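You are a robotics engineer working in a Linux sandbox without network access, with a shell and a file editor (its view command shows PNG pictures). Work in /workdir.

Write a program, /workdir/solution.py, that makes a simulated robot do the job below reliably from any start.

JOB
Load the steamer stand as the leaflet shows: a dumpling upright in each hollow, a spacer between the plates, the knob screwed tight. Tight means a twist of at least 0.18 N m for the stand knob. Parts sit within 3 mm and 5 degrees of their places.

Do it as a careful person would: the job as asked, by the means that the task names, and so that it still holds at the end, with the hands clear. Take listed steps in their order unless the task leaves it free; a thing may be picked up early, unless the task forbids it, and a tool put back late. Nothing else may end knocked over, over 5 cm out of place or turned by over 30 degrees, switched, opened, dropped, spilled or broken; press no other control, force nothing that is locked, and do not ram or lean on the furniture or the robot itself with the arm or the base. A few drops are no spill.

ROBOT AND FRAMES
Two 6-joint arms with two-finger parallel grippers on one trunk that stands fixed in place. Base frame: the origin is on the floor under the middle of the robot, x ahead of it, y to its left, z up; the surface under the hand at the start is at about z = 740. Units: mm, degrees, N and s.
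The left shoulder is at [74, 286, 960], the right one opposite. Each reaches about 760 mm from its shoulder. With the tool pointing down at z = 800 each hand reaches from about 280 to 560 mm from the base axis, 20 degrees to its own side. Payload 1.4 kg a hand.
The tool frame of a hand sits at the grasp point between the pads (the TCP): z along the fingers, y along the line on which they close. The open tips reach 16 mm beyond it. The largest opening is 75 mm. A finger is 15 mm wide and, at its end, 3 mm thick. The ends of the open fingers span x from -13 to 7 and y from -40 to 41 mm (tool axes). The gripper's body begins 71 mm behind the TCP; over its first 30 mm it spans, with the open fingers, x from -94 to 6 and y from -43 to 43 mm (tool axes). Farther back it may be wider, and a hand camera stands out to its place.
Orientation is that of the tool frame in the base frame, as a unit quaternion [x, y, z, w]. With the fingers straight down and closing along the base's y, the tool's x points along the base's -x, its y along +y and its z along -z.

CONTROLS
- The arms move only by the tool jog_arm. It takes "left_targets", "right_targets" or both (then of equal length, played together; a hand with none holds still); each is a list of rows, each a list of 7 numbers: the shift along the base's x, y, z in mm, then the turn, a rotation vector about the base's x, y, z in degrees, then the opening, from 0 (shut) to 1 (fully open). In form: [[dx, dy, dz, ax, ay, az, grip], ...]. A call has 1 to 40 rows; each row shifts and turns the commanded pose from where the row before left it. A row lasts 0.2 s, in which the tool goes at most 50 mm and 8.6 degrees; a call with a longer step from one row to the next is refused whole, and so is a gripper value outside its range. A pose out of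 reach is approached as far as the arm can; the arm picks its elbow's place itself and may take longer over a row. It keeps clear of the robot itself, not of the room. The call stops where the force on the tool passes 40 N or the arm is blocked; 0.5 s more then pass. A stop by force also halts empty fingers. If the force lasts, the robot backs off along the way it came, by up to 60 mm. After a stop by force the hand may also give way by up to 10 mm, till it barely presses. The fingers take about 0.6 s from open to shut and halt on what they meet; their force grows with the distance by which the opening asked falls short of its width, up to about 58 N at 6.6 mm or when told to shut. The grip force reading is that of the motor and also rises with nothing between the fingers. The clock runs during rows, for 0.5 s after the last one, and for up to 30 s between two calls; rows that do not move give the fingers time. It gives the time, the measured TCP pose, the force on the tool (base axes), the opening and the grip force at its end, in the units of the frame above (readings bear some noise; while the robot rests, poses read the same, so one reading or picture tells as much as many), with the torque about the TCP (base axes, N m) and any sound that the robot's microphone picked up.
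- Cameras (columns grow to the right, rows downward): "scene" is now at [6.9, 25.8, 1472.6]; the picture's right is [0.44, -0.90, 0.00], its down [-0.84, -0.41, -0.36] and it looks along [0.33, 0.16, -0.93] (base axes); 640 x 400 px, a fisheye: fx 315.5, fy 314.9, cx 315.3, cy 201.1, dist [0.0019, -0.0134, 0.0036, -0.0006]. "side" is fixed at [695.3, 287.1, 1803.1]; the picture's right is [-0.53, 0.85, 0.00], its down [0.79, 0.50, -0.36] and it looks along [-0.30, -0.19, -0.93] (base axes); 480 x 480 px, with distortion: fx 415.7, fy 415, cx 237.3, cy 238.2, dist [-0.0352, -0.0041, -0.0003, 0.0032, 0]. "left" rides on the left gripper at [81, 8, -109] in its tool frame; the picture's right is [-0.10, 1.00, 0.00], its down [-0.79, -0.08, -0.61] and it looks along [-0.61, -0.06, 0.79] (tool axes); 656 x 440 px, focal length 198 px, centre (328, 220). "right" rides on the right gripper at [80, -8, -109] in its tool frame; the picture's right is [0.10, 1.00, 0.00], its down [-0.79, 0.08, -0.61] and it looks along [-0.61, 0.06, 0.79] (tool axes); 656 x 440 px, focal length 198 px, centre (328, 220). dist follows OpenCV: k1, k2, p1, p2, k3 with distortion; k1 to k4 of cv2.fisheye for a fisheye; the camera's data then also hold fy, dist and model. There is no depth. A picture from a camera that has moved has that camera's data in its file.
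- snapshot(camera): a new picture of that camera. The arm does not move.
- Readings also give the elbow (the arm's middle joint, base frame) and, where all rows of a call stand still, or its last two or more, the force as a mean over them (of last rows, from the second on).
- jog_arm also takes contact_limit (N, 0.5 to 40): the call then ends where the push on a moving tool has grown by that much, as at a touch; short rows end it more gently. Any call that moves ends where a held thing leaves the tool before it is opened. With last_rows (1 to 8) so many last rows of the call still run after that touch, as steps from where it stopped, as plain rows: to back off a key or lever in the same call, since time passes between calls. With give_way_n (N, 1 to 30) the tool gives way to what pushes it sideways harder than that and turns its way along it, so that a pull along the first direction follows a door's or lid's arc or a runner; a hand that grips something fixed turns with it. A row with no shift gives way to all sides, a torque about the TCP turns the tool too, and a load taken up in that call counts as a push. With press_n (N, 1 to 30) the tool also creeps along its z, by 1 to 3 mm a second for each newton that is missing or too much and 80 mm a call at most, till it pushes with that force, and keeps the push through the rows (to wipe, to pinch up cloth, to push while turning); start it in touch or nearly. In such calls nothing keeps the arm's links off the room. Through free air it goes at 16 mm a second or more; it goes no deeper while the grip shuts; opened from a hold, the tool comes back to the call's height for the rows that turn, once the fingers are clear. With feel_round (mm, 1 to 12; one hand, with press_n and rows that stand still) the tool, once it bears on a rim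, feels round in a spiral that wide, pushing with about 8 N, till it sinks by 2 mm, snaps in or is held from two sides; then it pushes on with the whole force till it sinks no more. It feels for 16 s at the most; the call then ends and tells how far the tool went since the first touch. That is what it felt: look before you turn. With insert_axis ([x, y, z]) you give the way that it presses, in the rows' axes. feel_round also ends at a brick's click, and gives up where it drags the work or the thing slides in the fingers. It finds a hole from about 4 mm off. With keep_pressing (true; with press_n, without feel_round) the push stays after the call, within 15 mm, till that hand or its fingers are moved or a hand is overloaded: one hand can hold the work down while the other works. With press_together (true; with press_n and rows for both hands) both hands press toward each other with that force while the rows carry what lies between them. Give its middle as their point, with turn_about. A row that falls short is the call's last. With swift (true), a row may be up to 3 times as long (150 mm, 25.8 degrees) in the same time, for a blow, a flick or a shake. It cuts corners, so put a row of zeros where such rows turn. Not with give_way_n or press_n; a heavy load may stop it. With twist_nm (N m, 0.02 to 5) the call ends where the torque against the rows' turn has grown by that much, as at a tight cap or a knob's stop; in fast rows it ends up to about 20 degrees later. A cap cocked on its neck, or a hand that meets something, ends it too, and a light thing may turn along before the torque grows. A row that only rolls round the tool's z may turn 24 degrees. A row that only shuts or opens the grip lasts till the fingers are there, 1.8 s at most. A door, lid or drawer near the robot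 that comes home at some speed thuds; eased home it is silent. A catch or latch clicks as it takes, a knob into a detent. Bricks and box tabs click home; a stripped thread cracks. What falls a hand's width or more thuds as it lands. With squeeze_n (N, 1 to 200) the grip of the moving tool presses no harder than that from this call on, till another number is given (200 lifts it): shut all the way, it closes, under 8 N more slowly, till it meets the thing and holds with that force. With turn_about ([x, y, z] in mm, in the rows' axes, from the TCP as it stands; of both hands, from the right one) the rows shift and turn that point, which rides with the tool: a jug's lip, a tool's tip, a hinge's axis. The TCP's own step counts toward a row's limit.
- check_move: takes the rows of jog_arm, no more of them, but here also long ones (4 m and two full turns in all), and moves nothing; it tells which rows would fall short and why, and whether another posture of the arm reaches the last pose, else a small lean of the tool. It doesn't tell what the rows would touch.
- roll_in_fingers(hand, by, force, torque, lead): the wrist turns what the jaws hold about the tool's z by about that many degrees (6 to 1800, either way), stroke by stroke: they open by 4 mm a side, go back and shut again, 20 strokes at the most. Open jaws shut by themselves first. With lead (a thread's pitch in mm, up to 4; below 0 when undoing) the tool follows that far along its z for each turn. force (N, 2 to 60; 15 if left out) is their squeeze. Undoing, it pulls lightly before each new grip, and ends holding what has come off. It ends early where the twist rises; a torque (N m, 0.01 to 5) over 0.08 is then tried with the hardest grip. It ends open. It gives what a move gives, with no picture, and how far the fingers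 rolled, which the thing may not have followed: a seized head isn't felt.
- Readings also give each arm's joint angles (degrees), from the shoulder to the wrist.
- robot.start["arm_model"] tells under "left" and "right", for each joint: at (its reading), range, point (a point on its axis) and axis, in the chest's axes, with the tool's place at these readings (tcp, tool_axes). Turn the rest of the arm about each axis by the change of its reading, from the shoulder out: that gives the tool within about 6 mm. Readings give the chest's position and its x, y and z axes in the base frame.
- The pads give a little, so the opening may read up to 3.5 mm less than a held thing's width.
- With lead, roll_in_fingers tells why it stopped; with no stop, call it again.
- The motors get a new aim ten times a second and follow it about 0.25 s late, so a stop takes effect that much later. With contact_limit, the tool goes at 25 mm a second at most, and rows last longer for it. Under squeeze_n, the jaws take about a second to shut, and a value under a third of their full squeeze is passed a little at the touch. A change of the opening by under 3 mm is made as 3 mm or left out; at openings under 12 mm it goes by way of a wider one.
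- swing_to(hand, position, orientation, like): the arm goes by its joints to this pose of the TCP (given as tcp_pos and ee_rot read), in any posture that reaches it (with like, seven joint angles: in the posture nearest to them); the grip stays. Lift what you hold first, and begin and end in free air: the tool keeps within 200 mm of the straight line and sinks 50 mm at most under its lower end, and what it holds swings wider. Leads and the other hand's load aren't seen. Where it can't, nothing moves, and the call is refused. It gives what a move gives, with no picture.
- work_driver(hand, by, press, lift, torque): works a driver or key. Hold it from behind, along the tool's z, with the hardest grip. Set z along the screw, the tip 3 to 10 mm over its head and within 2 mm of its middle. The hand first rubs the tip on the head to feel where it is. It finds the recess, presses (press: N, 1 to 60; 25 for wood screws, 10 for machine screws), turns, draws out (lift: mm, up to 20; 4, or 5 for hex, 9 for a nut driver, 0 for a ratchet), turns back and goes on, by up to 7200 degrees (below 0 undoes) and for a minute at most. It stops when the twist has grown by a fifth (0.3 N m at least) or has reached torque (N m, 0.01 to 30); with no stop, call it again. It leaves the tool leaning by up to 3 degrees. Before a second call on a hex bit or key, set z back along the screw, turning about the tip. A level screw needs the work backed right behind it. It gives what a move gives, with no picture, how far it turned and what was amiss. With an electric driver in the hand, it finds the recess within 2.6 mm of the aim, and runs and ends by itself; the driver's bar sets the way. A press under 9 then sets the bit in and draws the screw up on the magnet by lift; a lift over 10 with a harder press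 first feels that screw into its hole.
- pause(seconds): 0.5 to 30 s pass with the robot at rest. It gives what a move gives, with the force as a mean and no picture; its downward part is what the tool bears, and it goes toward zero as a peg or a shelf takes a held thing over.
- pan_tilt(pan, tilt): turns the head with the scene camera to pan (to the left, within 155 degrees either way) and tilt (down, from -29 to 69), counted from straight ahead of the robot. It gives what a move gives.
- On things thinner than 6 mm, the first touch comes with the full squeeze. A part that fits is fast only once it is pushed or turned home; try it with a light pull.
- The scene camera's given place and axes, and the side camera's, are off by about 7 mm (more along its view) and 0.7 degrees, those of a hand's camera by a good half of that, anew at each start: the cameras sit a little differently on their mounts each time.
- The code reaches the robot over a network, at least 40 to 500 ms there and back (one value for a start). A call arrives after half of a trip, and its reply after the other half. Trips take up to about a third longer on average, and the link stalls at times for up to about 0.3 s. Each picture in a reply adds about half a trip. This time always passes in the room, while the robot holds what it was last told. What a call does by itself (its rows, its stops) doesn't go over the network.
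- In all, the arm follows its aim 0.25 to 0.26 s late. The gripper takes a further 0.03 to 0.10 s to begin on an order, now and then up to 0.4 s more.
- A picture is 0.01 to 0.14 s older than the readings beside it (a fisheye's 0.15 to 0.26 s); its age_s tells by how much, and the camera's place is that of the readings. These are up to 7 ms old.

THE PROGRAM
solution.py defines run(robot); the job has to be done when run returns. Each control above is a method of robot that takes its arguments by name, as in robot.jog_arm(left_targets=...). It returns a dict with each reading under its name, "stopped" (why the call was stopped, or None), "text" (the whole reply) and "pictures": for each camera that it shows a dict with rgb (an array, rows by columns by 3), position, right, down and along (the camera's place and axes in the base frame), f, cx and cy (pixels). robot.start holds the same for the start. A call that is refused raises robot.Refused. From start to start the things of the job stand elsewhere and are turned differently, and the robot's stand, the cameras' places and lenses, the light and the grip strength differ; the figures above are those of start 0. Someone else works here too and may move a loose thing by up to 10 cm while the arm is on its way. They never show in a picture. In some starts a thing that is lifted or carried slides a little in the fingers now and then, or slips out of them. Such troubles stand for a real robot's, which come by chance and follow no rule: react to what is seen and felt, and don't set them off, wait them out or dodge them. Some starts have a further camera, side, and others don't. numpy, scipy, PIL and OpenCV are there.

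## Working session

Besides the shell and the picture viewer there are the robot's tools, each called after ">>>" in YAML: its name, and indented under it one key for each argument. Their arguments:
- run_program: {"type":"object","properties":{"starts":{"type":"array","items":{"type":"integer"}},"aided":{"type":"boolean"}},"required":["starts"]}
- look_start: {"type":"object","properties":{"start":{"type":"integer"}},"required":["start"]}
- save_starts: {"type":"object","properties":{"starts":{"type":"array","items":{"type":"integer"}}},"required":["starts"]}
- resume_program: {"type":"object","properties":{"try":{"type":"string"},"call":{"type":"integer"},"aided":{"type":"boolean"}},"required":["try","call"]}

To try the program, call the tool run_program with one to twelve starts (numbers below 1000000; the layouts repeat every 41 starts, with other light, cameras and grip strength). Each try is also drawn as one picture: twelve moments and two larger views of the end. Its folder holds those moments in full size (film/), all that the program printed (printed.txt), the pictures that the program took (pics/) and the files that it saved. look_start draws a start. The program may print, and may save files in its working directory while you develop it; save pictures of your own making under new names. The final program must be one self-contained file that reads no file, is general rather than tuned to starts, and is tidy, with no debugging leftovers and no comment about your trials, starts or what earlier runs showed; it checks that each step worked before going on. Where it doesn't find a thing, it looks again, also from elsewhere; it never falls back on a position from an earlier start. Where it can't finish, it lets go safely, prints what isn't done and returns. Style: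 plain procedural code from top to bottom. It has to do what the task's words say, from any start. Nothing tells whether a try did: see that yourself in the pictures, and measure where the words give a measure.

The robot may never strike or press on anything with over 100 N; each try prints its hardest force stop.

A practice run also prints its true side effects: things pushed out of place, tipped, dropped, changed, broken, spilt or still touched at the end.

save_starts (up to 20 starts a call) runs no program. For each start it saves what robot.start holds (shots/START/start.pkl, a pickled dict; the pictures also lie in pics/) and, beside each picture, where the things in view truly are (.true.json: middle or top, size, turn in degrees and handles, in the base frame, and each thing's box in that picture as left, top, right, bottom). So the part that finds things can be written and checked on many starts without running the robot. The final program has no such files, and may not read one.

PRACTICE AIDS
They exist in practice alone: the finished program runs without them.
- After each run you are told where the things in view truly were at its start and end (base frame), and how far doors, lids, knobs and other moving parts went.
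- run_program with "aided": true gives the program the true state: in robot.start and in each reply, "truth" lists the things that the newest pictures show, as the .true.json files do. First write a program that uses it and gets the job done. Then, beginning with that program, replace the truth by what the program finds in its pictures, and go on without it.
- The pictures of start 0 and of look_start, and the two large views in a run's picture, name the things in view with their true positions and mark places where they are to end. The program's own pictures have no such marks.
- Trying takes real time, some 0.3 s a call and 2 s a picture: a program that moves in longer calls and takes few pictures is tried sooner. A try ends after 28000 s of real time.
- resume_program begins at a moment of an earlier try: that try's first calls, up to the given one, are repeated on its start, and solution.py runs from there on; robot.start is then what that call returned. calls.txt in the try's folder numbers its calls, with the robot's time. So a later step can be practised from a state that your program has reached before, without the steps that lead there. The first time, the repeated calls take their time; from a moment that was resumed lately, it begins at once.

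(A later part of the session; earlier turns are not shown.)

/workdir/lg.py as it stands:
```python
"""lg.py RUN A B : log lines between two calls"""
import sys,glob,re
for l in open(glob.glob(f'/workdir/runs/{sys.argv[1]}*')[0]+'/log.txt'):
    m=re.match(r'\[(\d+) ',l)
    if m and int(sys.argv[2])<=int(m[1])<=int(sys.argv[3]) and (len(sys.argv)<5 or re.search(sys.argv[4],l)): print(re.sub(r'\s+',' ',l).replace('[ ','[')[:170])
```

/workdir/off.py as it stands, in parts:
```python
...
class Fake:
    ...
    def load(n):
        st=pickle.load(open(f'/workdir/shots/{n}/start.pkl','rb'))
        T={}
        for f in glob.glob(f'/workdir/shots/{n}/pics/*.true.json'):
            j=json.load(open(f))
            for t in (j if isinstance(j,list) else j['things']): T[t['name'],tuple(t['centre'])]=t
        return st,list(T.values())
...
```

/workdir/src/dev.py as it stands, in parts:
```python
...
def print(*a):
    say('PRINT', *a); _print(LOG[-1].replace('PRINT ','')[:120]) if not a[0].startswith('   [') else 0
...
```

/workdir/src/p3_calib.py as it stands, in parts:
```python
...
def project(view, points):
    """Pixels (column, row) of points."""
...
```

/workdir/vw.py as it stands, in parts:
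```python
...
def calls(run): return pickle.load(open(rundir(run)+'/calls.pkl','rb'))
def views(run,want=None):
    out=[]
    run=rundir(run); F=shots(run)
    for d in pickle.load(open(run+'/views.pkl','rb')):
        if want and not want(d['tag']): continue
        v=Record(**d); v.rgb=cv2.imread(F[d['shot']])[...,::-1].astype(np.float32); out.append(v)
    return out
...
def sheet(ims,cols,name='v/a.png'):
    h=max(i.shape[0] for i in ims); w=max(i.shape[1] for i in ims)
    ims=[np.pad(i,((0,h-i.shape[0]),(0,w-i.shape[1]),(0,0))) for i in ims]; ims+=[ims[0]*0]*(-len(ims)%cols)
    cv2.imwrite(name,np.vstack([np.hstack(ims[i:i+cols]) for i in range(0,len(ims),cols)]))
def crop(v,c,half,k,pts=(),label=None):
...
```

```bash
cd /workdir; cat > gr.py <<'EOF'
import sys,pickle,glob,numpy as np
for run in sys.argv[1:]:
    C=pickle.load(open(glob.glob(f'/workdir/runs/{run}')[0]+'/calls.pkl','rb'))
    print(run)
    prev={'left':1,'right':1}
    for n,(k,kw,r) in enumerate(C):
        if k!='jog_arm' or r=='refused': continue
        h='left' if 'left_targets' in kw else 'right'
        g=kw[h+'_targets'][-1][6]*75
        if abs(g-30)<.1 and abs(prev[h]-30)>.1:
            s=''
            m=n
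            while m<len(C) and m<n+9:
                k2,kw2,r2=C[m]
                if k2=='jog_arm' and h+'_targets' in kw2:
                    if abs(kw2[h+'_targets'][-1][6]*75-30)>.1: break
                    s+=' %.1f/%.1f%s'%(r2[h+'_width'],r2[h+'_finger_force'],'!' if r2['stopped'] else '')
                m+=1
            print(' ',n,h[0],'sq' if 'squeeze_n' in kw else '  ',s)
        prev[h]=g
EOF
python3 gr.py 024_start0 024_start3 024_start4 024_start7 024_start6
```

```text
024_start0
  94 r sq  37.4/1.9 32.0/6.0 31.6/4.7 31.6/4.5 31.6/4.6 31.6/4.0
  112 r     38.8/0.0 31.6/12.6 30.3/5.0!
  122 r     37.1/0.0 30.9/5.2 30.9/4.2 30.9/4.3 30.9/3.7 30.9/3.4
  139 r     37.4/2.5 32.0/6.6 31.3/4.5 31.3/4.4 31.3/4.6 31.3/4.1
  157 r     37.4/1.0 31.3/4.1 31.6/4.0 31.6/4.5 31.6/4.0 31.6/4.0
  233 r sq  37.4/2.1 31.6/5.5 31.3/4.4 31.3/4.6 31.3/4.2 31.3/4.5
  251 r     37.4/1.0 31.6/5.4 31.3/3.6 31.3/4.3 31.3/4.0 31.3/4.5
  269 r     38.4/0.1 32.3/3.5 32.3/3.2 32.3/3.2 32.3/3.2 32.3/2.6
  289 r     37.7/0.0 32.0/8.3 31.3/3.4 31.3/3.9 31.3/3.6 31.3/3.7
  363 r sq  37.1/0.2 30.9/4.2 30.9/3.6 30.9/4.5 30.9/4.3 30.9/4.3
  380 r     37.4/2.6 32.0/9.6 31.3/4.8 31.3/4.5 31.3/4.8 31.3/4.5
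  402 r     37.4/0.8 31.3/4.2 31.3/3.9 31.3/4.5 31.3/4.2
  428 r     37.4/1.2 32.0/7.4 31.6/4.0 31.6/3.9 31.6/3.6 31.6/3.6
024_start3
  93 l sq  37.6/3.4 32.0/7.6 31.4/4.4 31.4/3.8 31.4/3.7 31.4/4.2
  111 l     37.7/1.6 31.8/4.6 31.7/3.8 31.7/3.6 31.7/4.1 31.7/4.4
  130 l     37.6/3.7 31.7/6.5 31.2/4.9 31.2/4.2 31.2/4.4 31.2/4.4
  152 l     37.4/1.7 31.6/3.9 31.6/4.2 31.6/3.5 31.6/4.3 31.6/4.0
  269 l sq  37.4/2.1 31.4/4.3 31.4/3.7 31.4/4.1 31.4/3.5 31.4/3.9
  286 l     39.4/0.1 30.8/7.7 30.2/4.2! 30.2/5.0 30.2/5.2 30.2/4.6 30.2/4.7
  308 r sq  37.9/0.1 31.7/2.7 31.7/3.4 31.8/3.4 31.8/3.3 31.8/3.2
  330 r     37.1/1.9 31.8/7.4 31.1/4.0 31.1/3.9 31.1/4.0 31.1/4.1
  400 l sq  38.2/0.1 32.2/11.4 29.8/0.0!
  410 l     36.7/0.0 31.0/3.9 30.7/4.0 30.7/3.7 30.7/3.5 30.7/3.1
  479 l     33.8/0.0 28.6/2.1 28.6/2.2 28.6/2.5 28.6/2.0 28.6/2.2
024_start4
  76 l sq  36.6/0.0 29.4/9.2 29.7/0.6!
024_start7
  94 r sq  37.3/1.1 31.7/5.9 31.4/4.2 31.4/4.9 31.4/4.3 31.4/4.4
  114 r     37.3/0.0 31.7/6.1 31.4/4.0 31.4/4.1 31.4/3.3 31.4/3.1
  134 l sq  37.3/2.7 32.0/8.1 31.4/4.7 31.4/4.4 31.4/4.5 31.4/4.2
  153 r     37.3/8.6 31.4/4.0 31.4/3.7 31.4/4.0 31.4/4.4 31.4/4.2
  242 r sq  37.3/0.6 31.4/4.7 31.0/4.1 31.0/3.9 31.0/4.3 31.0/4.0
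  259 r     37.0/0.0 29.4/8.9 30.0/0.0
  283 r     38.0/0.0 29.0/0.5
  303 r     37.3/0.0 31.4/0.1
  343 r     38.3/0.1 29.4/0.9
  381 r     38.3/0.2 29.4/0.5
  430 r     37.3/0.1 28.7/1.1
  474 r     37.6/0.1 28.7/1.2
  494 r     37.6/0.1 29.0/0.7
  514 r     37.0/0.2 30.7/0.0
024_start6
  93 r sq  37.3/2.4 31.7/5.3 31.4/4.6 31.4/3.9 31.4/4.0 31.4/4.0
  114 r     36.0/2.4 30.4/5.7 30.4/5.1 30.4/4.6 30.4/4.7 30.4/5.0
  132 r     38.3/0.1 32.0/3.1 32.0/2.8 32.0/2.7 32.0/3.4 32.0/2.9
  154 r     37.0/0.3 31.0/3.9 31.0/4.3 31.0/3.6 31.0/3.7 31.0/3.6
  228 r sq  37.0/0.6 31.4/4.7 31.0/4.6 31.0/4.1 31.0/4.4 31.0/4.0
  245 r     37.6/1.8 31.7/5.2 31.4/4.4 31.4/4.1 31.4/4.3 31.4/4.0
  269 l sq  38.3/0.1 32.0/9.0 30.0/4.4!
  282 r     37.0/6.4 32.3/2.5 32.3/3.1 32.3/3.9 32.3/3.5 32.3/3.1
  306 r     38.3/0.1 30.4/7.9 30.0/5.6 30.0/5.4 30.0/5.2 30.0/5.4
  381 r sq  37.6/0.9 31.7/4.0 31.7/3.7 31.7/4.0 31.7/4.2 31.7/4.0
  405 r     36.0/6.0 31.4/3.1 31.7/3.8 31.7/3.6 31.7/3.6 31.7/3.5
  424 r     37.0/1.8 31.4/5.2 31.0/5.3 31.0/4.8 31.0/4.3 31.0/4.3
  445 r     37.0/0.0 31.4/3.2 31.0/4.0 31.0/3.5 31.0/3.6 31.0/4.0
```

```bash
cd /workdir; python3 lg.py 024_start0 104 126; echo; python3 lg.py 024_start4 60 100 | head -40; echo; python3 lg.py 024_start7 250 290
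```

```text
[106 247s] stack [-0.01 -0.11 0.02] 0.0 17 doubt 0.15 T [-0.7 -4. -0. ] tilt 0 
[106 247s] spot dumpling True (array([310.6 , 83.06, 765. ]), array([0.7 , 1.08, 0. ]), 0) 1.00 0.41 0.52 doubt 0.15 T [0.4 -3.1 0. ] tilt 0 
[106 247s] NESTED [0.7 1.08 0. ] T [0.4 -3.1 0. ] tilt 0 
[106 247s] == stack 3 
[106 247s] FETCH dumpling [320.39 -217.64 744. ] right tilt -12 pick 20 cost 10.8 
[109 254s] spot dumpling True (array([319.23, -217.14, 744. ]), array([-1.16, 0.49, 0. ]), 0) 1.00 1.00 0.54 doubt 0.13 T [-0.2 -3.9 0. ] tilt 0 
[111 259s] down [-1.51 -0.11 -0.9 ] [-1.7 -1.2 1.5] 
[114 262s] PRINT [114] stopped in row 1 (right hand): the held thing left the tool; the commanded pose is now the measured one 
[114 262s] PRINT Trying again: the right arm stopped short: stopped in row 1 (right hand): the held thing left the tool; the commanded pose is now the measured one. 
[114 262s] == stack 3 
[116 264s] FETCH dumpling [319.23 -217.14 744. ] right tilt -12 pick 20 cost 10.8 
[119 268s] spot dumpling True (array([319.3 , -216.88, 744. ]), array([0.07, 0.26, 0. ]), 0) 1.00 1.00 0.51 doubt 0.11 T [-0.3 -3.1 0. ] tilt 0 
[121 272s] down [-0.82 -0.44 -1.53] [-0.6 -0.7 0.7] 
[124 274s] grip [0.76 -0.58 2.14] 30.9 5.2 
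[124 274s] pleats 0.55 
[124 274s] in hand dumpling True [-0. 0.01 0.85] [0. 0. 0.] 30.9 5.2 T [-0.1 -2.7 0. ] tilt 0 
[126 277s] pleats 0.52 
[126 277s] in hand dumpling True [-0.04 0.12 0.65] [0. 0. 0.] 30.9 4.2 T [-0.4 -3.2 -0.2] tilt 0 

[60 161s] down [-1.2 -0.42 -2.49] [1. 1. -1.3] 
[62 165s] down [0.41 0.69 -0.5 ] [2. -0.5 -1.3] 
[64 167s] holes 18 
[64 167s] in hand plate True [0. 0. 0.02] [-0.05 -0.03 -0.07] 21.6 37.0 T [0.3 -1.2 0.5] tilt 0 
[64 167s] entered 11.4 [0.19 0.31 -0.44 -0. -0.26 -0.22] [-0.1 -0.3 -1.4] 
[66 174s] touch [-0.36 0.46 -0.32 -0.19 -0.04 0.06] [-0.5 0.9 2.4] 
[69 180s] stack [0.06 0.73 -0.23] 0.1 23 doubt 0.67 T [0.4 -0.6 0.2] tilt 0 
[69 180s] == stack 2 
[69 180s] FETCH dumpling [287.91 57.45 744. ] left tilt -0 pick -60 cost 9.1 
[73 194s] spot dumpling True (array([286.78, 58.72, 744. ]), array([-1.13, 1.27, 0. ]), 0) 1.00 1.00 0.47 doubt 0.39 T [0.2 -1.7 0. ] tilt 0 
[75 199s] down [1.34 0.2 -1.14] [-1.6 1.3 -0.5] 
[78 202s] grip [0.3 1.43 1. ] 29.4 9.2 
[78 202s] pleats 0.23 
[78 202s] in hand dumpling False [-0. -0. -4.37] [0. 0. 0.] 29.4 9.2 T [0.5 -2. -0. ] tilt 0 
[79 203s] PRINT [79] stopped in row 1 (left hand): the held thing left the tool; the commanded pose is now the measured one 
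[79 203s] PRINT Trying again: the left arm stopped short: stopped in row 1 (left hand): the held thing left the tool; the commanded pose is now the measured one. 
[79 203s] == stack 2 
[82 206s] found dumpling [283.62 55.38 744. ] 0.0 T [2.4 0.6 0. ] tilt 0 
[82 206s] FETCH dumpling [283.62 55.38 744. ] left tilt -0 pick -60 cost 9.1 
[85 211s] identify dumpling ['-0.08 128 119', '-0.09 128 84', '-0.11 128 72', '-0.11 128 59'] -0.12 
[85 211s] spot dumpling False False 1.00 0.56 0.25 doubt 0.35 T [2.4 0.6 0. ] tilt 0 
[88 216s] identify dumpling ['-0.05 128 156', '-0.10 128 119', '-0.12 128 144', '-0.12 128 72'] -0.12 
[88 216s] spot dumpling False False 1.00 0.60 0.21 doubt 0.38 T [2.4 0.6 0. ] tilt 0 
[91 226s] spot dumpling True (array([285.52, 56.69, 744. ]), array([1.9 , 1.32, 0. ]), 0) 1.00 0.68 0.36 doubt 0.32 T [0.5 -0.7 0. ] tilt 0 
[91 226s] FETCH dumpling [285.52 56.69 744. ] left tilt -0 pick -60 cost 9.1 
[94 235s] identify dumpling ['-0.12 128 84', '-0.12 0 0', '-0.13 128 119', '-0.14 128 168'] -0.12 
[94 235s] spot dumpling False False 1.00 0.57 0.23 doubt 0.33 T [0.5 -0.7 0. ] tilt 0 
[97 240s] identify dumpling ['-0.08 128 84', '-0.09 128 96', '-0.11 128 -48', '-0.12 128 72'] -0.13 
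[97 240s] spot dumpling False False 1.00 0.60 0.20 doubt 0.35 T [0.5 -0.7 0. ] tilt 0 
[100 250s] spot dumpling True (array([285.48, 56.47, 744. ]), array([-0.04, -0.22, 0. ]), 0) 1.00 0.68 0.36 doubt 0.25 T [0.5 -0.5 0. ] tilt 0 
[100 250s] FETCH dumpling [285.48 56.47 744. ] left tilt -0 pick -60 cost 9.1 

[250 538s] down [-0.56 0.1 -1.59] [2.5 2. 0.5] 
[253 542s] stack [-0.23 0.06 -0.52] -0.1 18 doubt 0.16 T [1.4 -0.2 0.5] tilt 0 
[253 542s] spot dumpling True (array([376.46, 84.74, 817. ]), array([1.12, -0. , 0. ]), 0) 1.00 0.41 0.49 doubt 0.16 T [2.5 1.3 -1. ] tilt 0 
[253 542s] NESTED [1.12 -0. 0. ] T [2.5 1.3 -1. ] tilt 0 
[253 542s] == stack 9 
[253 542s] FETCH dumpling [363.42 -212.83 744. ] right tilt 12 pick 20 cost 9.0 
[256 550s] spot dumpling True (array([361.69, -213.31, 744. ]), array([-1.72, -0.48, 0. ]), 0) 1.00 1.00 0.55 doubt 0.17 T [4.3 -0.7 0. ] tilt 0 
[258 554s] down [-0.35 -1.15 -2. ] [-0.9 -0.3 -0.4] 
[261 556s] grip [1.28 -0.75 1.86] 29.4 8.9 
[261 556s] pleats 0.35 
[261 556s] in hand dumpling True [0.17 -0.48 -2.58] [0. 0. 0.] 29.4 8.9 T [3.6 -0.4 -0. ] tilt 1 
[263 558s] PRINT Trying again: the dumpling has left the fingers. 
[263 558s] == stack 9 
[266 562s] found dumpling [362.94 -209.43 744. ] 0.0 T [3.1 -3.6 0. ] tilt 0 
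[266 562s] FETCH dumpling [362.94 -209.43 744. ] right tilt 12 pick 20 cost 9.0 
[269 565s] identify dumpling ['-0.09 0 0', '-0.09 128 168', '-0.12 128 -131', '-0.13 128 -120'] -0.09 
[269 565s] spot dumpling False False 1.00 0.61 0.24 doubt 0.15 T [3.1 -3.6 0. ] tilt 0 
[272 570s] identify dumpling ['-0.09 128 180', '-0.10 0 0', '-0.11 128 -131', '-0.12 128 24'] -0.10 
[272 570s] spot dumpling False False 1.00 0.41 0.23 doubt 0.17 T [3.1 -3.6 0. ] tilt 0 
[275 578s] spot dumpling True (array([362.94, -211.94, 744. ]), array([0. , -2.51, 0. ]), 0) 1.00 0.57 0.38 doubt 0.24 T [3.1 -1.1 0. ] tilt 0 
[275 578s] FETCH dumpling [362.94 -211.94 744. ] right tilt 12 pick 20 cost 9.0 
[278 587s] spot dumpling True (array([363.1 , -209.83, 744. ]), array([0.16, 2.11, 0. ]), 0) 1.00 0.61 0.27 doubt 0.15 T [2.9 -3.2 0. ] tilt 0 
[280 591s] down [-2.66 -0.56 -1.72] [-0.3 -0.5 -0.3] 
[282 594s] down [0.26 -0.52 -0.03] [-1.2 -0.6 0.3] 
[285 596s] grip [0.13 1.82 0.94] 29.0 0.5 
[285 596s] PRINT Trying again: the dumpling has left the fingers. 
[285 596s] == stack 9 
[288 599s] found dumpling [362.96 -209.15 744. ] 0.0 T [3. -3.9 0. ] tilt 0 
[288 599s] FETCH dumpling [362.96 -209.15 744. ] right tilt 12 pick 20 cost 9.0 
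```

```bash
cd /workdir; cat > q1.py <<'EOF'
from vw import *
ims=[]
for run,cs in (('024_start4',(73,78,82,85)),('024_start7',(256,261,263,269)),('024_start0',(109,119,124,126))):
    for v in views(run):
        if v.call in cs:
            c=project(v,v.tool[0]+v.tool[1]@[0,0,5 if v.tag in('grip','take') else 45]) 
            ims.append(crop(v,c,55,3,label=f'{run[4:]} {v.tag} {v.call}'))
sheet(ims,4)
EOF
python3 q1.py
```

```text
(no output)
```

View /workdir/v/a.png

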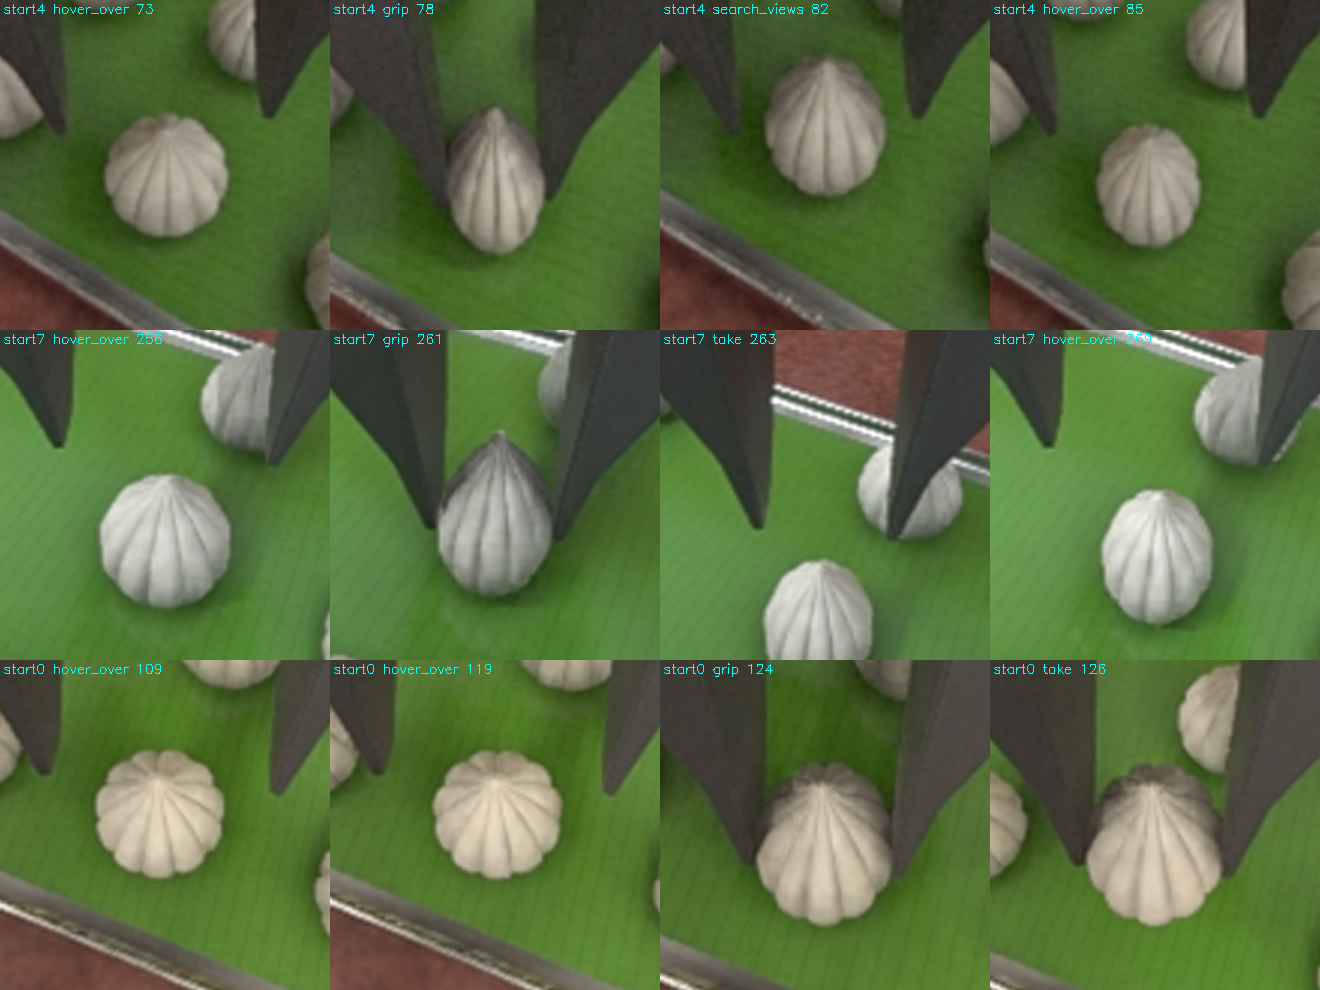

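```bash
cd /workdir; cat > gr.py <<'EOF'
import sys,pickle,glob,numpy as np
for run in sys.argv[1:]:
    C=pickle.load(open(glob.glob(f'/workdir/runs/{run}')[0]+'/calls.pkl','rb'))
    print(run)
    prev={'left':1,'right':1}; sq={'left':200,'right':200}; t=0
    for n,(k,kw,r) in enumerate(C):
        if k!='jog_arm' or r=='refused':
            if r!='refused': t=r.get('time',t)
            continue
        h='left' if 'left_targets' in kw else 'right'
        g=kw[h+'_targets'][-1][6]*75; sq[h]=kw.get('squeeze_n',sq[h])
        if g<prev[h]-8 and g<39 and prev[h]>46 and (sq[h]<8 or g>28):
            s=''; m=n; t0=t
            while m<len(C) and m<n+9:
                k2,kw2,r2=C[m]
                if k2=='jog_arm' and h+'_targets' in kw2:
                    if kw2[h+'_targets'][-1][6]*75>g+5: break
                    s+=' %.1f/%.1f%s(%.1f)'%(r2[h+'_width'],r2[h+'_finger_force'],'!' if r2['stopped'] else '',r2['time']-t0)
                m+=1
            print(' ',n,h[0],'%.0f>%.0f sq%g'%(prev[h],g,sq[h]),s[:100])
        prev[h]=g; t=r['time']
EOF
python3 gr.py 023_start1 023_start24 023_start4 016_start* 015_start*; python3 gr.py 024_start4 024_start7 | head -12; grep -n "dumpling" bak/s023/p5_plan.py; grep -n -A16 "^def jaws" bak/s023/p2_motion.py
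```

```text
023_start1
  44 r 75>36 sq200  35.9/0.0(3.3) 35.9/0.0(10.8) 35.9/0.0(13.4) 35.9/0.1(16.5) 12.2/0.1(17.6) 7.4/40.3(18.5) 7.4/41.1(1
  63 l 75>38 sq200  38.0/0.0(1.1) 38.0/0.0(5.7) 38.0/0.1(8.4) 38.0/0.0(9.8) 38.0/0.0(12.7) 38.0/0.0(14.6) 21.9/38.4(15.
  134 r 50>0 sq3  37.4/0.1(1.1) 31.5/3.8(2.0) 31.4/3.5(2.9) 31.4/2.7(5.9) 31.4/3.4(9.6) 31.4/3.3(12.5)
  154 r 50>0 sq3  36.3/3.5(1.3) 32.1/2.7(2.2) 32.1/2.5(3.1) 32.1/2.2(5.9) 32.1/2.7(16.8) 32.1/2.6(19.2)
  172 r 50>0 sq3  38.2/0.1(1.1) 31.9/2.7(2.0) 31.9/2.8(2.9) 31.9/3.2(6.0) 31.9/2.8(13.1) 31.9/2.5(15.7)
  190 r 50>0 sq3  37.2/0.9(1.1) 31.9/6.2(2.0) 31.4/4.0(2.9) 31.4/4.1(3.8) 31.4/3.3(6.8) 31.4/3.7(11.9)
  283 r 50>0 sq3  37.0/0.1(1.1) 31.0/3.5(2.0) 31.0/3.2(2.9) 31.0/3.5(5.8) 31.0/3.0(13.7) 31.0/3.0(16.4)
  301 r 50>0 sq3  36.9/0.0(1.1) 31.0/4.4(1.9) 30.8/3.6(2.8) 30.8/4.0(5.9) 30.8/3.0(10.7) 30.8/3.0(13.1)
  319 r 50>0 sq3  34.4/3.1(1.5) 30.8/4.0(2.4) 30.8/3.4(3.3) 30.8/3.9(6.4) 30.8/3.7(10.8) 30.8/3.7(13.4)
  339 r 50>0 sq3  37.0/1.4(1.3) 31.4/5.9(2.2) 31.2/4.3(3.0) 31.2/3.2(5.8) 31.2/3.8(16.9) 31.2/3.8(18.6)
  454 r 50>0 sq3  37.4/0.1(1.1) 31.4/3.7(2.0) 31.2/2.9(2.9) 31.2/2.9(5.9) 31.2/2.7(13.3) 31.2/2.7(15.7)
  472 r 50>0 sq3  35.1/5.8(1.4) 31.2/3.4(2.3) 31.0/3.3(3.2) 31.0/3.9(5.9) 31.0/3.3(12.0) 31.0/3.4(14.3)
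  492 r 50>0 sq3  37.0/0.7(1.2) 31.7/6.2(2.0) 31.2/3.7(3.0) 31.2/3.6(3.8) 31.2/3.1(7.0) 31.2/3.8(12.6)
  511 r 50>0 sq3  37.2/1.3(1.2) 31.5/3.7(2.2) 31.4/4.4(3.1) 31.4/3.4(6.3) 31.4/4.0(14.6) 31.4/3.8(16.9)
023_start24
  44 l 75>36 sq200  36.1/0.0(2.8) 36.1/0.1(9.3) 36.1/0.0(12.0) 36.1/0.0(15.6) 15.2/0.0(16.6) 7.4/47.5(17.4) 7.4/47.6(18
  92 l 50>0 sq3  36.8/0.1(1.0) 31.7/10.3(1.8) 30.6/3.8(2.5) 30.6/3.8(3.3) 30.6/3.6(6.0) 30.6/3.7(16.5)
  112 r 50>0 sq3  35.2/5.9(1.5) 30.8/3.3(2.3) 30.8/4.0(3.1) 30.8/3.2(5.6) 30.8/3.4(14.7) 30.8/3.6(17.4)
  130 r 50>0 sq3  37.0/0.1(0.9) 32.4/12.7(1.7) 30.8/4.3(2.5) 30.8/4.4(3.3) 10.3/0.0!(6.3)
  148 r 50>0 sq3  36.8/0.4(1.0) 30.1/7.6(2.4) 24.4/13.1(3.7) 23.9/6.9(5.0) 23.9/6.6(5.9)
023_start4
  44 l 75>38 sq200  38.1/0.0(3.6) 38.1/0.1(7.9) 38.1/0.0(10.8) 38.1/0.1(12.6) 21.9/36.1(13.7) 21.9/36.7(14.7) 21.9/36.7
  74 l 50>0 sq3  37.2/2.2(1.2) 31.5/5.5(2.1) 30.9/3.7(3.1) 30.9/4.0(4.1) 30.9/4.3(7.2) 30.9/4.2(19.3) 30.9/3.9(20.4)
  94 l 50>0 sq3  35.1/5.5(1.4) 30.6/3.1(2.4) 30.9/3.1(3.3) 30.9/3.5(6.5) 0.0/11.8!(11.0)
  113 l 50>0 sq3  36.9/0.0(1.3) 30.9/3.5(2.3) 30.9/3.3(3.2) 30.9/3.4(6.3) 30.9/3.2(11.2) 30.9/3.0(13.9)
016_start*
  11 r 50>0 sq3  31.3/4.2(2.0) 31.3/4.5(2.8) 31.3/4.0(5.4) 31.3/4.4(23.8) 31.3/4.9(26.1) 31.3/4.1(27.7)
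  32 r 50>0 sq3  31.3/3.7(1.9) 31.3/3.3(2.7) 31.3/3.6(5.3) 31.3/2.8(14.4) 31.3/3.3(16.8) 31.3/3.9(18.3)
  54 r 50>0 sq3  32.0/3.5(2.0) 32.0/3.7(2.8) 32.0/3.3(5.2) 32.0/3.5(9.8) 32.0/3.5(11.8) 32.0/3.6(13.5)
  77 r 50>0 sq3  31.3/4.5(2.0) 31.3/4.6(2.7) 31.3/4.2(5.2) 31.3/4.7(10.0) 31.3/4.4(12.2) 31.3/4.5(13.7)
  150 r 50>0 sq3  31.6/2.6(1.9) 32.0/4.2(2.7) 32.0/3.6(5.1) 32.0/3.4(10.8) 32.0/4.1(13.1) 32.0/3.9(14.7)
  169 r 50>0 sq3  30.9/5.0(2.0) 30.9/4.2(2.8) 30.9/4.3(5.6) 30.9/4.0(17.3) 30.9/4.4(19.7) 30.9/4.2(21.2)
  190 r 50>0 sq3  31.6/5.7(2.2) 31.3/3.5(2.9) 31.3/4.3(5.6) 31.3/4.5(16.5) 31.3/4.0(17.5) 31.3/4.2(19.9)
  214 l 50>0 sq3  31.3/4.0(1.9) 31.3/3.5(2.7) 31.3/3.6(5.5) 31.3/4.0(9.6) 31.3/3.7(12.0) 31.3/4.2(13.8)
  288 r 50>0 sq3  30.9/3.7(2.0) 30.9/4.1(2.8) 30.9/3.7(5.4) 30.9/4.0(10.7) 30.9/4.4(13.2) 30.9/4.7(14.6)
  309 r 50>0 sq3  32.0/2.5(2.0) 32.0/3.6(2.8) 32.0/3.8(5.4) 32.0/3.4(12.9) 32.0/3.3(15.2) 32.0/3.6(17.0)
  330 r 50>0 sq3  31.3/4.4(2.0) 31.3/4.4(2.8) 31.3/4.3(5.4) 31.3/3.8(12.0) 31.3/4.4(14.4) 31.3/4.4(16.0)
  353 r 50>0 sq3  31.6/4.5(2.0) 31.6/4.6(2.7) 31.6/4.0(5.3) 31.6/4.1(10.7) 31.3/4.6(13.2) 31.6/4.3(14.8)
015_start*
  57 r 50>0 sq4  31.6/3.6(2.0) 31.6/4.0(2.7)
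024_start4
  44 l 75>38 sq200  38.1/0.1(4.2) 38.1/0.1(8.5) 38.1/0.0(11.4) 38.1/0.0(13.3) 21.6/36.6(14.5) 21.6/36.6(15.5) 21.6/37.0
  76 l 50>30 sq4  36.6/0.0(1.2) 29.4/9.2(2.2) 29.7/0.6!(3.8)
024_start7
  44 l 75>36 sq200  36.0/0.1(3.9) 36.0/0.0(10.1) 36.0/0.0(12.5) 36.0/0.0(15.1) 15.8/0.1(16.1) 7.3/46.6(16.9) 7.3/46.4(1
  94 r 50>30 sq4  37.3/1.1(1.1) 31.7/5.9(1.9) 31.4/4.2(2.6) 31.4/4.9(5.5) 31.4/4.3(17.7) 31.4/4.4(20.3)
  114 r 50>30 sq4  37.3/0.0(0.9) 31.7/6.1(1.7) 31.4/4.0(2.5) 31.4/4.1(5.2) 31.4/3.3(16.8) 31.4/3.1(19.7)
  134 l 50>30 sq4  37.3/2.7(1.1) 32.0/8.1(1.9) 31.4/4.7(2.7) 31.4/4.4(5.5) 31.4/4.5(8.8) 31.4/4.2(11.5)
  153 r 50>30 sq4  37.3/8.6(1.2) 31.4/4.0(2.0) 31.4/3.7(4.5) 31.4/4.0(9.4) 31.4/4.4(12.1) 31.4/4.2(13.9)
  208 l 50>38 sq4  38.0/0.1(1.0) 38.0/0.1(5.0) 38.0/0.0(7.1) 38.0/0.1(9.3) 38.0/0.2(11.9) 38.0/0.1(13.7) 21.8/39.6(14.
  242 r 50>30 sq4  37.3/0.6(1.0) 31.4/4.7(1.8) 31.0/4.1(4.7) 31.0/3.9(9.3) 31.0/4.3(12.1) 31.0/4.0(14.8)
  259 r 50>30 sq4  37.0/0.0(1.0) 29.4/8.9(2.0) 30.0/0.0(4.5)
150:    "dumpling": Record(tips=12, width=38, slack=12, squeeze=3, tilts=(0, 12, -12, 24, -24, 35, 45), reluctance=0.6)}
188:def jaws(arm, opening, squeeze=None):
189-    """Open the jaws to a width, or shut them (0) with a squeeze in N. Returns the width read."""
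190-    arm.opening = opening
191-    options = {} if squeeze in (None, arm.squeeze) else {"squeeze_n": squeeze}
192-    arm.squeeze = options.get("squeeze_n", arm.squeeze)
193-    send(arm, [np.clip(arm.q + trailing(arm, arm.q, 0), arm.low + 0.3, arm.high - 0.3)] * 2, **options)
194-    for _ in range(4):
195-        before = arm.width
196-        if abs(before - opening) < 1.5:
197-            break
198-        send(arm, [arm.aim])
199-        if abs(arm.width - before) < 0.4:
200-            break
201-    return arm.width
```

```bash
cd /workdir; python3 lg.py 024_start5 66 200 | grep -v "pleats\|holes" | head -70; python3 gr.py 024_start5
```

```text
[66 171s] down [-1.1 0.38 -1.45] [-2.1 -0.5 0.2] 
[69 173s] grip [0.36 -0.08 2.38] 21.8 36.7 
[69 173s] in hand plate True [-0.25 -0.01 -0.67] [0.01 -0.09 2.54] 21.8 36.7 T [-1. 0.3 0. ] tilt 0 
[71 177s] in hand plate True [0.02 -0.02 -0.01] [0. 0.04 0.01] 21.8 36.4 T [-0.6 0.7 0.8] tilt 1 
[73 187s] in hand plate True [-0.06 -0.07 0.05] [0.1 -0. -0. ] 21.8 36.4 T [0.9 -0.9 1.2] tilt 15 
[73 187s] stand [0. 0. 0.] 0.89 0.00 doubt 0.27 T [-71.9 44.9 73. ] tilt 0 
[75 191s] in hand plate True [0.13 0.08 -0.07] [-0.13 0.11 0.01] 21.8 35.6 T [0.3 -1.3 1.5] tilt 0 
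[75 191s] stand [0. 0. 0.] 0.78 0.00 doubt 0.36 T [-71.9 44.9 73. ] tilt 0 
[77 194s] in hand plate True [-0.05 -0.05 -0.01] [0.06 -0.02 -0. ] 21.8 36.5 T [0.3 -1.1 1.7] tilt 14 
[77 194s] stand [0. 0. 0.] 0.66 0.00 doubt 0.26 T [-71.9 44.9 73. ] tilt 0 
[79 197s] in hand plate True [-0.05 -0.01 -0.03] [-0.01 -0.02 0.01] 21.8 36.5 T [1.1 -0.8 1.1] tilt 15 
[79 197s] stand [0. 0. 0.] 0.62 0.00 doubt 0.23 T [-71.9 44.9 73. ] tilt 0 
[79 197s] PRINT Trying again: the stand is not where it was. 
[79 197s] == stack 1 
[81 200s] found the stand [-70.98 45.51 0. ] left 
[84 216s] in hand plate True [-0.01 0.42 0.44] [-0.01 0.04 0.02] 21.8 36.3 T [0.1 1.2 1.4] tilt 0 
[86 222s] touch [-1.18 -0.02 0.18 -0.29 0.31 0. ] [-1.9 -0.1 1.4] 
[89 225s] spot plate True (array([523.89, 301.46, 740. ]), array([-2.11, -2.54, 0. ]), 0) 0.81 0.92 19.00 doubt 0.11 T [0.1 0.5 0. ] tilt 0 
[89 225s] SHIFT stand [326.88 238.64 740. ] -> [350. 192. 740.] left tilt 20 -10.0 -20.0 cost 15.8 
[92 236s] spot stand True (array([325.77, 238.31, 740. ]), array([-1.11, -0.34, 0. ]), 0) 1.00 0.99 0.00 doubt 0.22 T [0.2 -0.3 73. ] tilt 0 
[94 242s] down [-0.03 -0.73 -0.64] [1.9 -0.7 0.5] 
[98 245s] grip [0.19 -0.4 0.52] 7.4 44.6 
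[98 245s] outline 1.00 0.99 
[98 245s] in hand stand True [0. 0. -0.16] [0. 0. 0.] 7.4 44.6 T [-0.8 -0.7 73. ] tilt 0 
[100 248s] outline 1.00 0.99 
[100 248s] in hand stand True [0. 0. 0.35] [0. 0. 0.] 7.4 45.0 T [-0.3 -0.9 73. ] tilt 0 
[102 252s] outline 1.00 0.96 
[102 252s] in hand stand True [0. 0. 0.36] [0. 0. 0.] 7.4 45.1 T [0.5 -0.8 73.5] tilt 0 
[104 257s] touch [-0.65 0.3 0.36 0.12 0.31 0.17] [-0.9 -0.2 1.5] 
[107 260s] spot stand True (array([347.72, 191.75, 740. ]), array([-2.28, -0.25, 0. ]), 0) 1.00 0.97 0.00 doubt 0.17 T [0.3 0.3 73. ] tilt 0 
[107 260s] == stack 0 
[107 260s] == stack 1 
[107 260s] FETCH plate [523.89 301.46 740. ] left tilt -20 pick 102 cost 11.8 
[110 271s] spot plate True (array([523.94, 301.44, 740. ]), array([0.05, -0.02, 0. ]), 0) 0.80 0.94 21.00 doubt 0.11 T [0.1 0.6 0. ] tilt 0 
[112 277s] down [0.1 -0.32 -0.26] [-3.1 0.4 0.6] 
[115 279s] grip [1.04 0.35 0.99] 21.8 36.0 
[115 279s] in hand plate True [0.22 -0.31 -0.65] [0.04 0.06 2.05] 21.8 36.0 T [0.7 0.5 0. ] tilt 0 
[117 283s] in hand plate True [-0.01 0.03 -0.02] [-0.01 -0.02 0.01] 21.8 36.3 T [0.6 0.9 0.6] tilt 0 
[120 305s] in hand plate True [-0.01 0.01 -0.03] [-0. -0.05 0.1 ] 21.8 35.9 T [0.3 -0.7 1.5] tilt 15 
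[120 305s] stand [0. 0. 0.] 1.00 0.97 doubt 0.32 T [0.3 0.3 73. ] tilt 0 
[122 310s] in hand plate True [0.07 0.06 -0.08] [-0. 0.04 0.01] 21.8 36.0 T [-0.2 -0.1 1.8] tilt 0 
[124 315s] down [1.24 -0.19 -1.2 ] [1.3 -1. 0. ] 
[126 319s] down [-0.93 0.84 -0.81] [1.1 -0.7 -1.4] 
[128 321s] in hand plate True [0.02 0.05 -0.05] [-0.07 -0.03 0.04] 21.8 36.0 T [-0. -0.5 1.6] tilt 0 
[128 321s] entered 10.6 [-0.75 -0.17 0.37 -0.18 -0.33 0.14] [-1.1 1. -0.6] 
[130 329s] touch [-0.68 0.46 -0.83 -0.02 -0.03 -0.41] [-0.6 -0.4 0.7] 
[133 335s] stack [-0.15 -0.49 -0.44] 0.1 20 doubt 0.20 T [0.4 -0.3 0.4] tilt 0 
[133 335s] == stack 2 
[133 335s] FETCH dumpling [377.84 46.46 744. ] left tilt -0 pick -70 cost 8.3 
[136 343s] spot dumpling True (array([377.04, 47.64, 744. ]), array([-0.8 , 1.18, 0. ]), 0) 1.00 1.00 0.47 doubt 0.18 T [1. -1.6 0. ] tilt 0 
[138 349s] down [0.32 0.57 -1.16] [-1.6 1.2 -0.1] 
[141 351s] grip [0.93 1.43 1.2 ] 31.1 4.5 
[141 351s] in hand dumpling True [0.4 0.14 -0.39] [0. 0. 0.] 31.1 4.5 T [1.3 -2.2 0. ] tilt 0 
[143 354s] in hand dumpling True [0.43 0.15 -0.56] [0. 0. 0.] 31.1 4.3 T [0.8 -2.1 0.4] tilt 0 
[144 359s] PRINT [144] stopped in row 14 (left hand): the held thing left the tool; the commanded pose is now the measured one 
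[144 359s] PRINT Trying again: the left arm stopped short: stopped in row 14 (left hand): the held thing left the tool; the commanded pose is now the measured one. 
[144 359s] == stack 2 
[147 362s] scan 0.45 [377.51 240.52 800.91] 128.0 
[147 362s] identify dumpling ['-0.05 128 119', '-0.07 128 96', '-0.09 128 84', '-0.09 128 108'] -0.21 
[150 370s] scan 0.43 [365.01 123.03 800.91] 128.0 
[150 370s] identify dumpling ['0.11 128 -144', '0.10 128 -156', '0.05 128 -131', '-0.00 128 -168'] -0.21 
[150 370s] found dumpling [365.77 123.84 800.91] 128.0 T [13. 42.4 -6.6] tilt 99 
[150 370s] spot dumpling True (array([365.78, 123.89, 800.91]), array([0.01, 0.04, 0. ]), 128) 0.73 0.25 0.48 doubt 0.16 T [13. 42.4 -6.6] tilt 99 
[150 370s] UPRIGHT dumpling [365.78 123.89 800.91] 128.0 -144.00000000000003 -> [286. 320. 747.76] left 50 -40 180 70.0 cost 4.6 14.7 
[153 385s] identify dumpling ['-0.12 128 144', '-0.13 128 119', '-0.13 128 132', '-0.16 128 108'] -0.17 
[153 385s] spot dumpling False False 1.00 0.31 0.16 doubt 1.12 T [13. 42.4 -6.6] tilt 99 
[156 394s] spot dumpling True (array([362.46, 117.04, 800.91]), array([-3.32, -6.85, 0. ]), 128) 1.00 0.16 0.37 doubt 0.15 T [16.3 49.2 -6.6] tilt 99 
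[156 394s] UPRIGHT dumpling [362.46 117.04 800.91] 128.0 -144.00000000000003 -> [286. 320. 747.76] left 50 -40 180 70.0 cost 4.6 14.7 
[159 404s] identify dumpling ['-0.09 128 96', '-0.11 128 119', '-0.13 128 132', '-0.13 128 108'] -0.17 
[159 404s] spot dumpling False False 1.00 0.25 0.22 doubt 1.08 T [16.3 49.2 -6.6] tilt 99 
024_start5
  44 l 75>36 sq200  35.9/0.1(4.5) 35.9/0.0(9.8) 35.9/0.1(12.8) 35.9/0.1(15.6) 15.9/0.0(16.9) 7.0/42.2(17.9) 7.0/42.2(18
  139 l 50>30 sq4  37.7/2.2(1.2) 31.1/4.5(2.3) 31.1/4.3(5.7) 28.5/0.0!(10.7)
```

```bash
cd /workdir; cat > q1.py <<'EOF'
from vw import *
ims=[]
for v in views('024_start5'):
    if v.call in (143,147,150,153,156,159,162,165):
        c=project(v,np.array([370,170,790.]))
        ims.append(crop(v,c,110,3//1 if 0 else 2,label=f'{v.tag} {v.call}'))
sheet(ims,3)
C=calls('024_start5')
for n in (147,150,200):
    print([(t['centre'],t.get('tilt'),t.get('yaw')) for t in C[n][2].get('truth',[]) if 'dumpl' in t['name'] and t['centre'][2]>770])
EOF
python3 q1.py; python3 lg.py 024_start5 159 400 | grep -v "pleats\|holes" | head -30
```

```text
[([366.0, 157.0, 782.0], 99, 21.0)]
[([366.0, 157.0, 782.0], 99, 21.0)]
[159 404s] identify dumpling ['-0.09 128 96', '-0.11 128 119', '-0.13 128 132', '-0.13 128 108'] -0.17 
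[159 404s] spot dumpling False False 1.00 0.25 0.22 doubt 1.08 T [16.3 49.2 -6.6] tilt 99 
[162 414s] spot dumpling True (array([370.56, 112.25, 800.91]), array([8.1 , -4.79, 0. ]), 128) 1.00 0.16 0.37 doubt 0.16 T [8.2 54. -6.6] tilt 99 
[162 414s] PRINT Trying again: neither arm can set the fallen dumpling upright. 
[162 414s] == stack 2 
[163 417s] PRINT Trying again: neither arm can set the fallen dumpling upright. 
[163 417s] == stack 2 
[164 418s] PRINT Trying again: neither arm can set the fallen dumpling upright. 
[164 418s] == stack 2 
[165 420s] PRINT Trying again: neither arm can set the fallen dumpling upright. 
[165 420s] == stack 2 
[166 422s] PRINT Trying again: neither arm can set the fallen dumpling upright. 
[166 422s] == stack 2 
[167 424s] PRINT Trying again: neither arm can set the fallen dumpling upright. 
[167 424s] == stack 2 
[168 426s] PRINT Trying again: neither arm can set the fallen dumpling upright. 
[168 426s] == stack 2 
[169 428s] PRINT Giving up: neither arm can set the fallen dumpling upright. Not done: 2 x plate, 2 x spacer, 1 x knob, 12 x dumpling, tightening the knob. Traceback (most recent call last):
  File "/workdir/q1.py", line 10, in <module>
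    print([(t['centre'],t.get('tilt'),t.get('yaw')) for t in C[n][2].get('truth',[]) if 'dumpl' in t['name'] and t['centre'][2]>770])
                                                             ~^^^
IndexError: list index out of range
```

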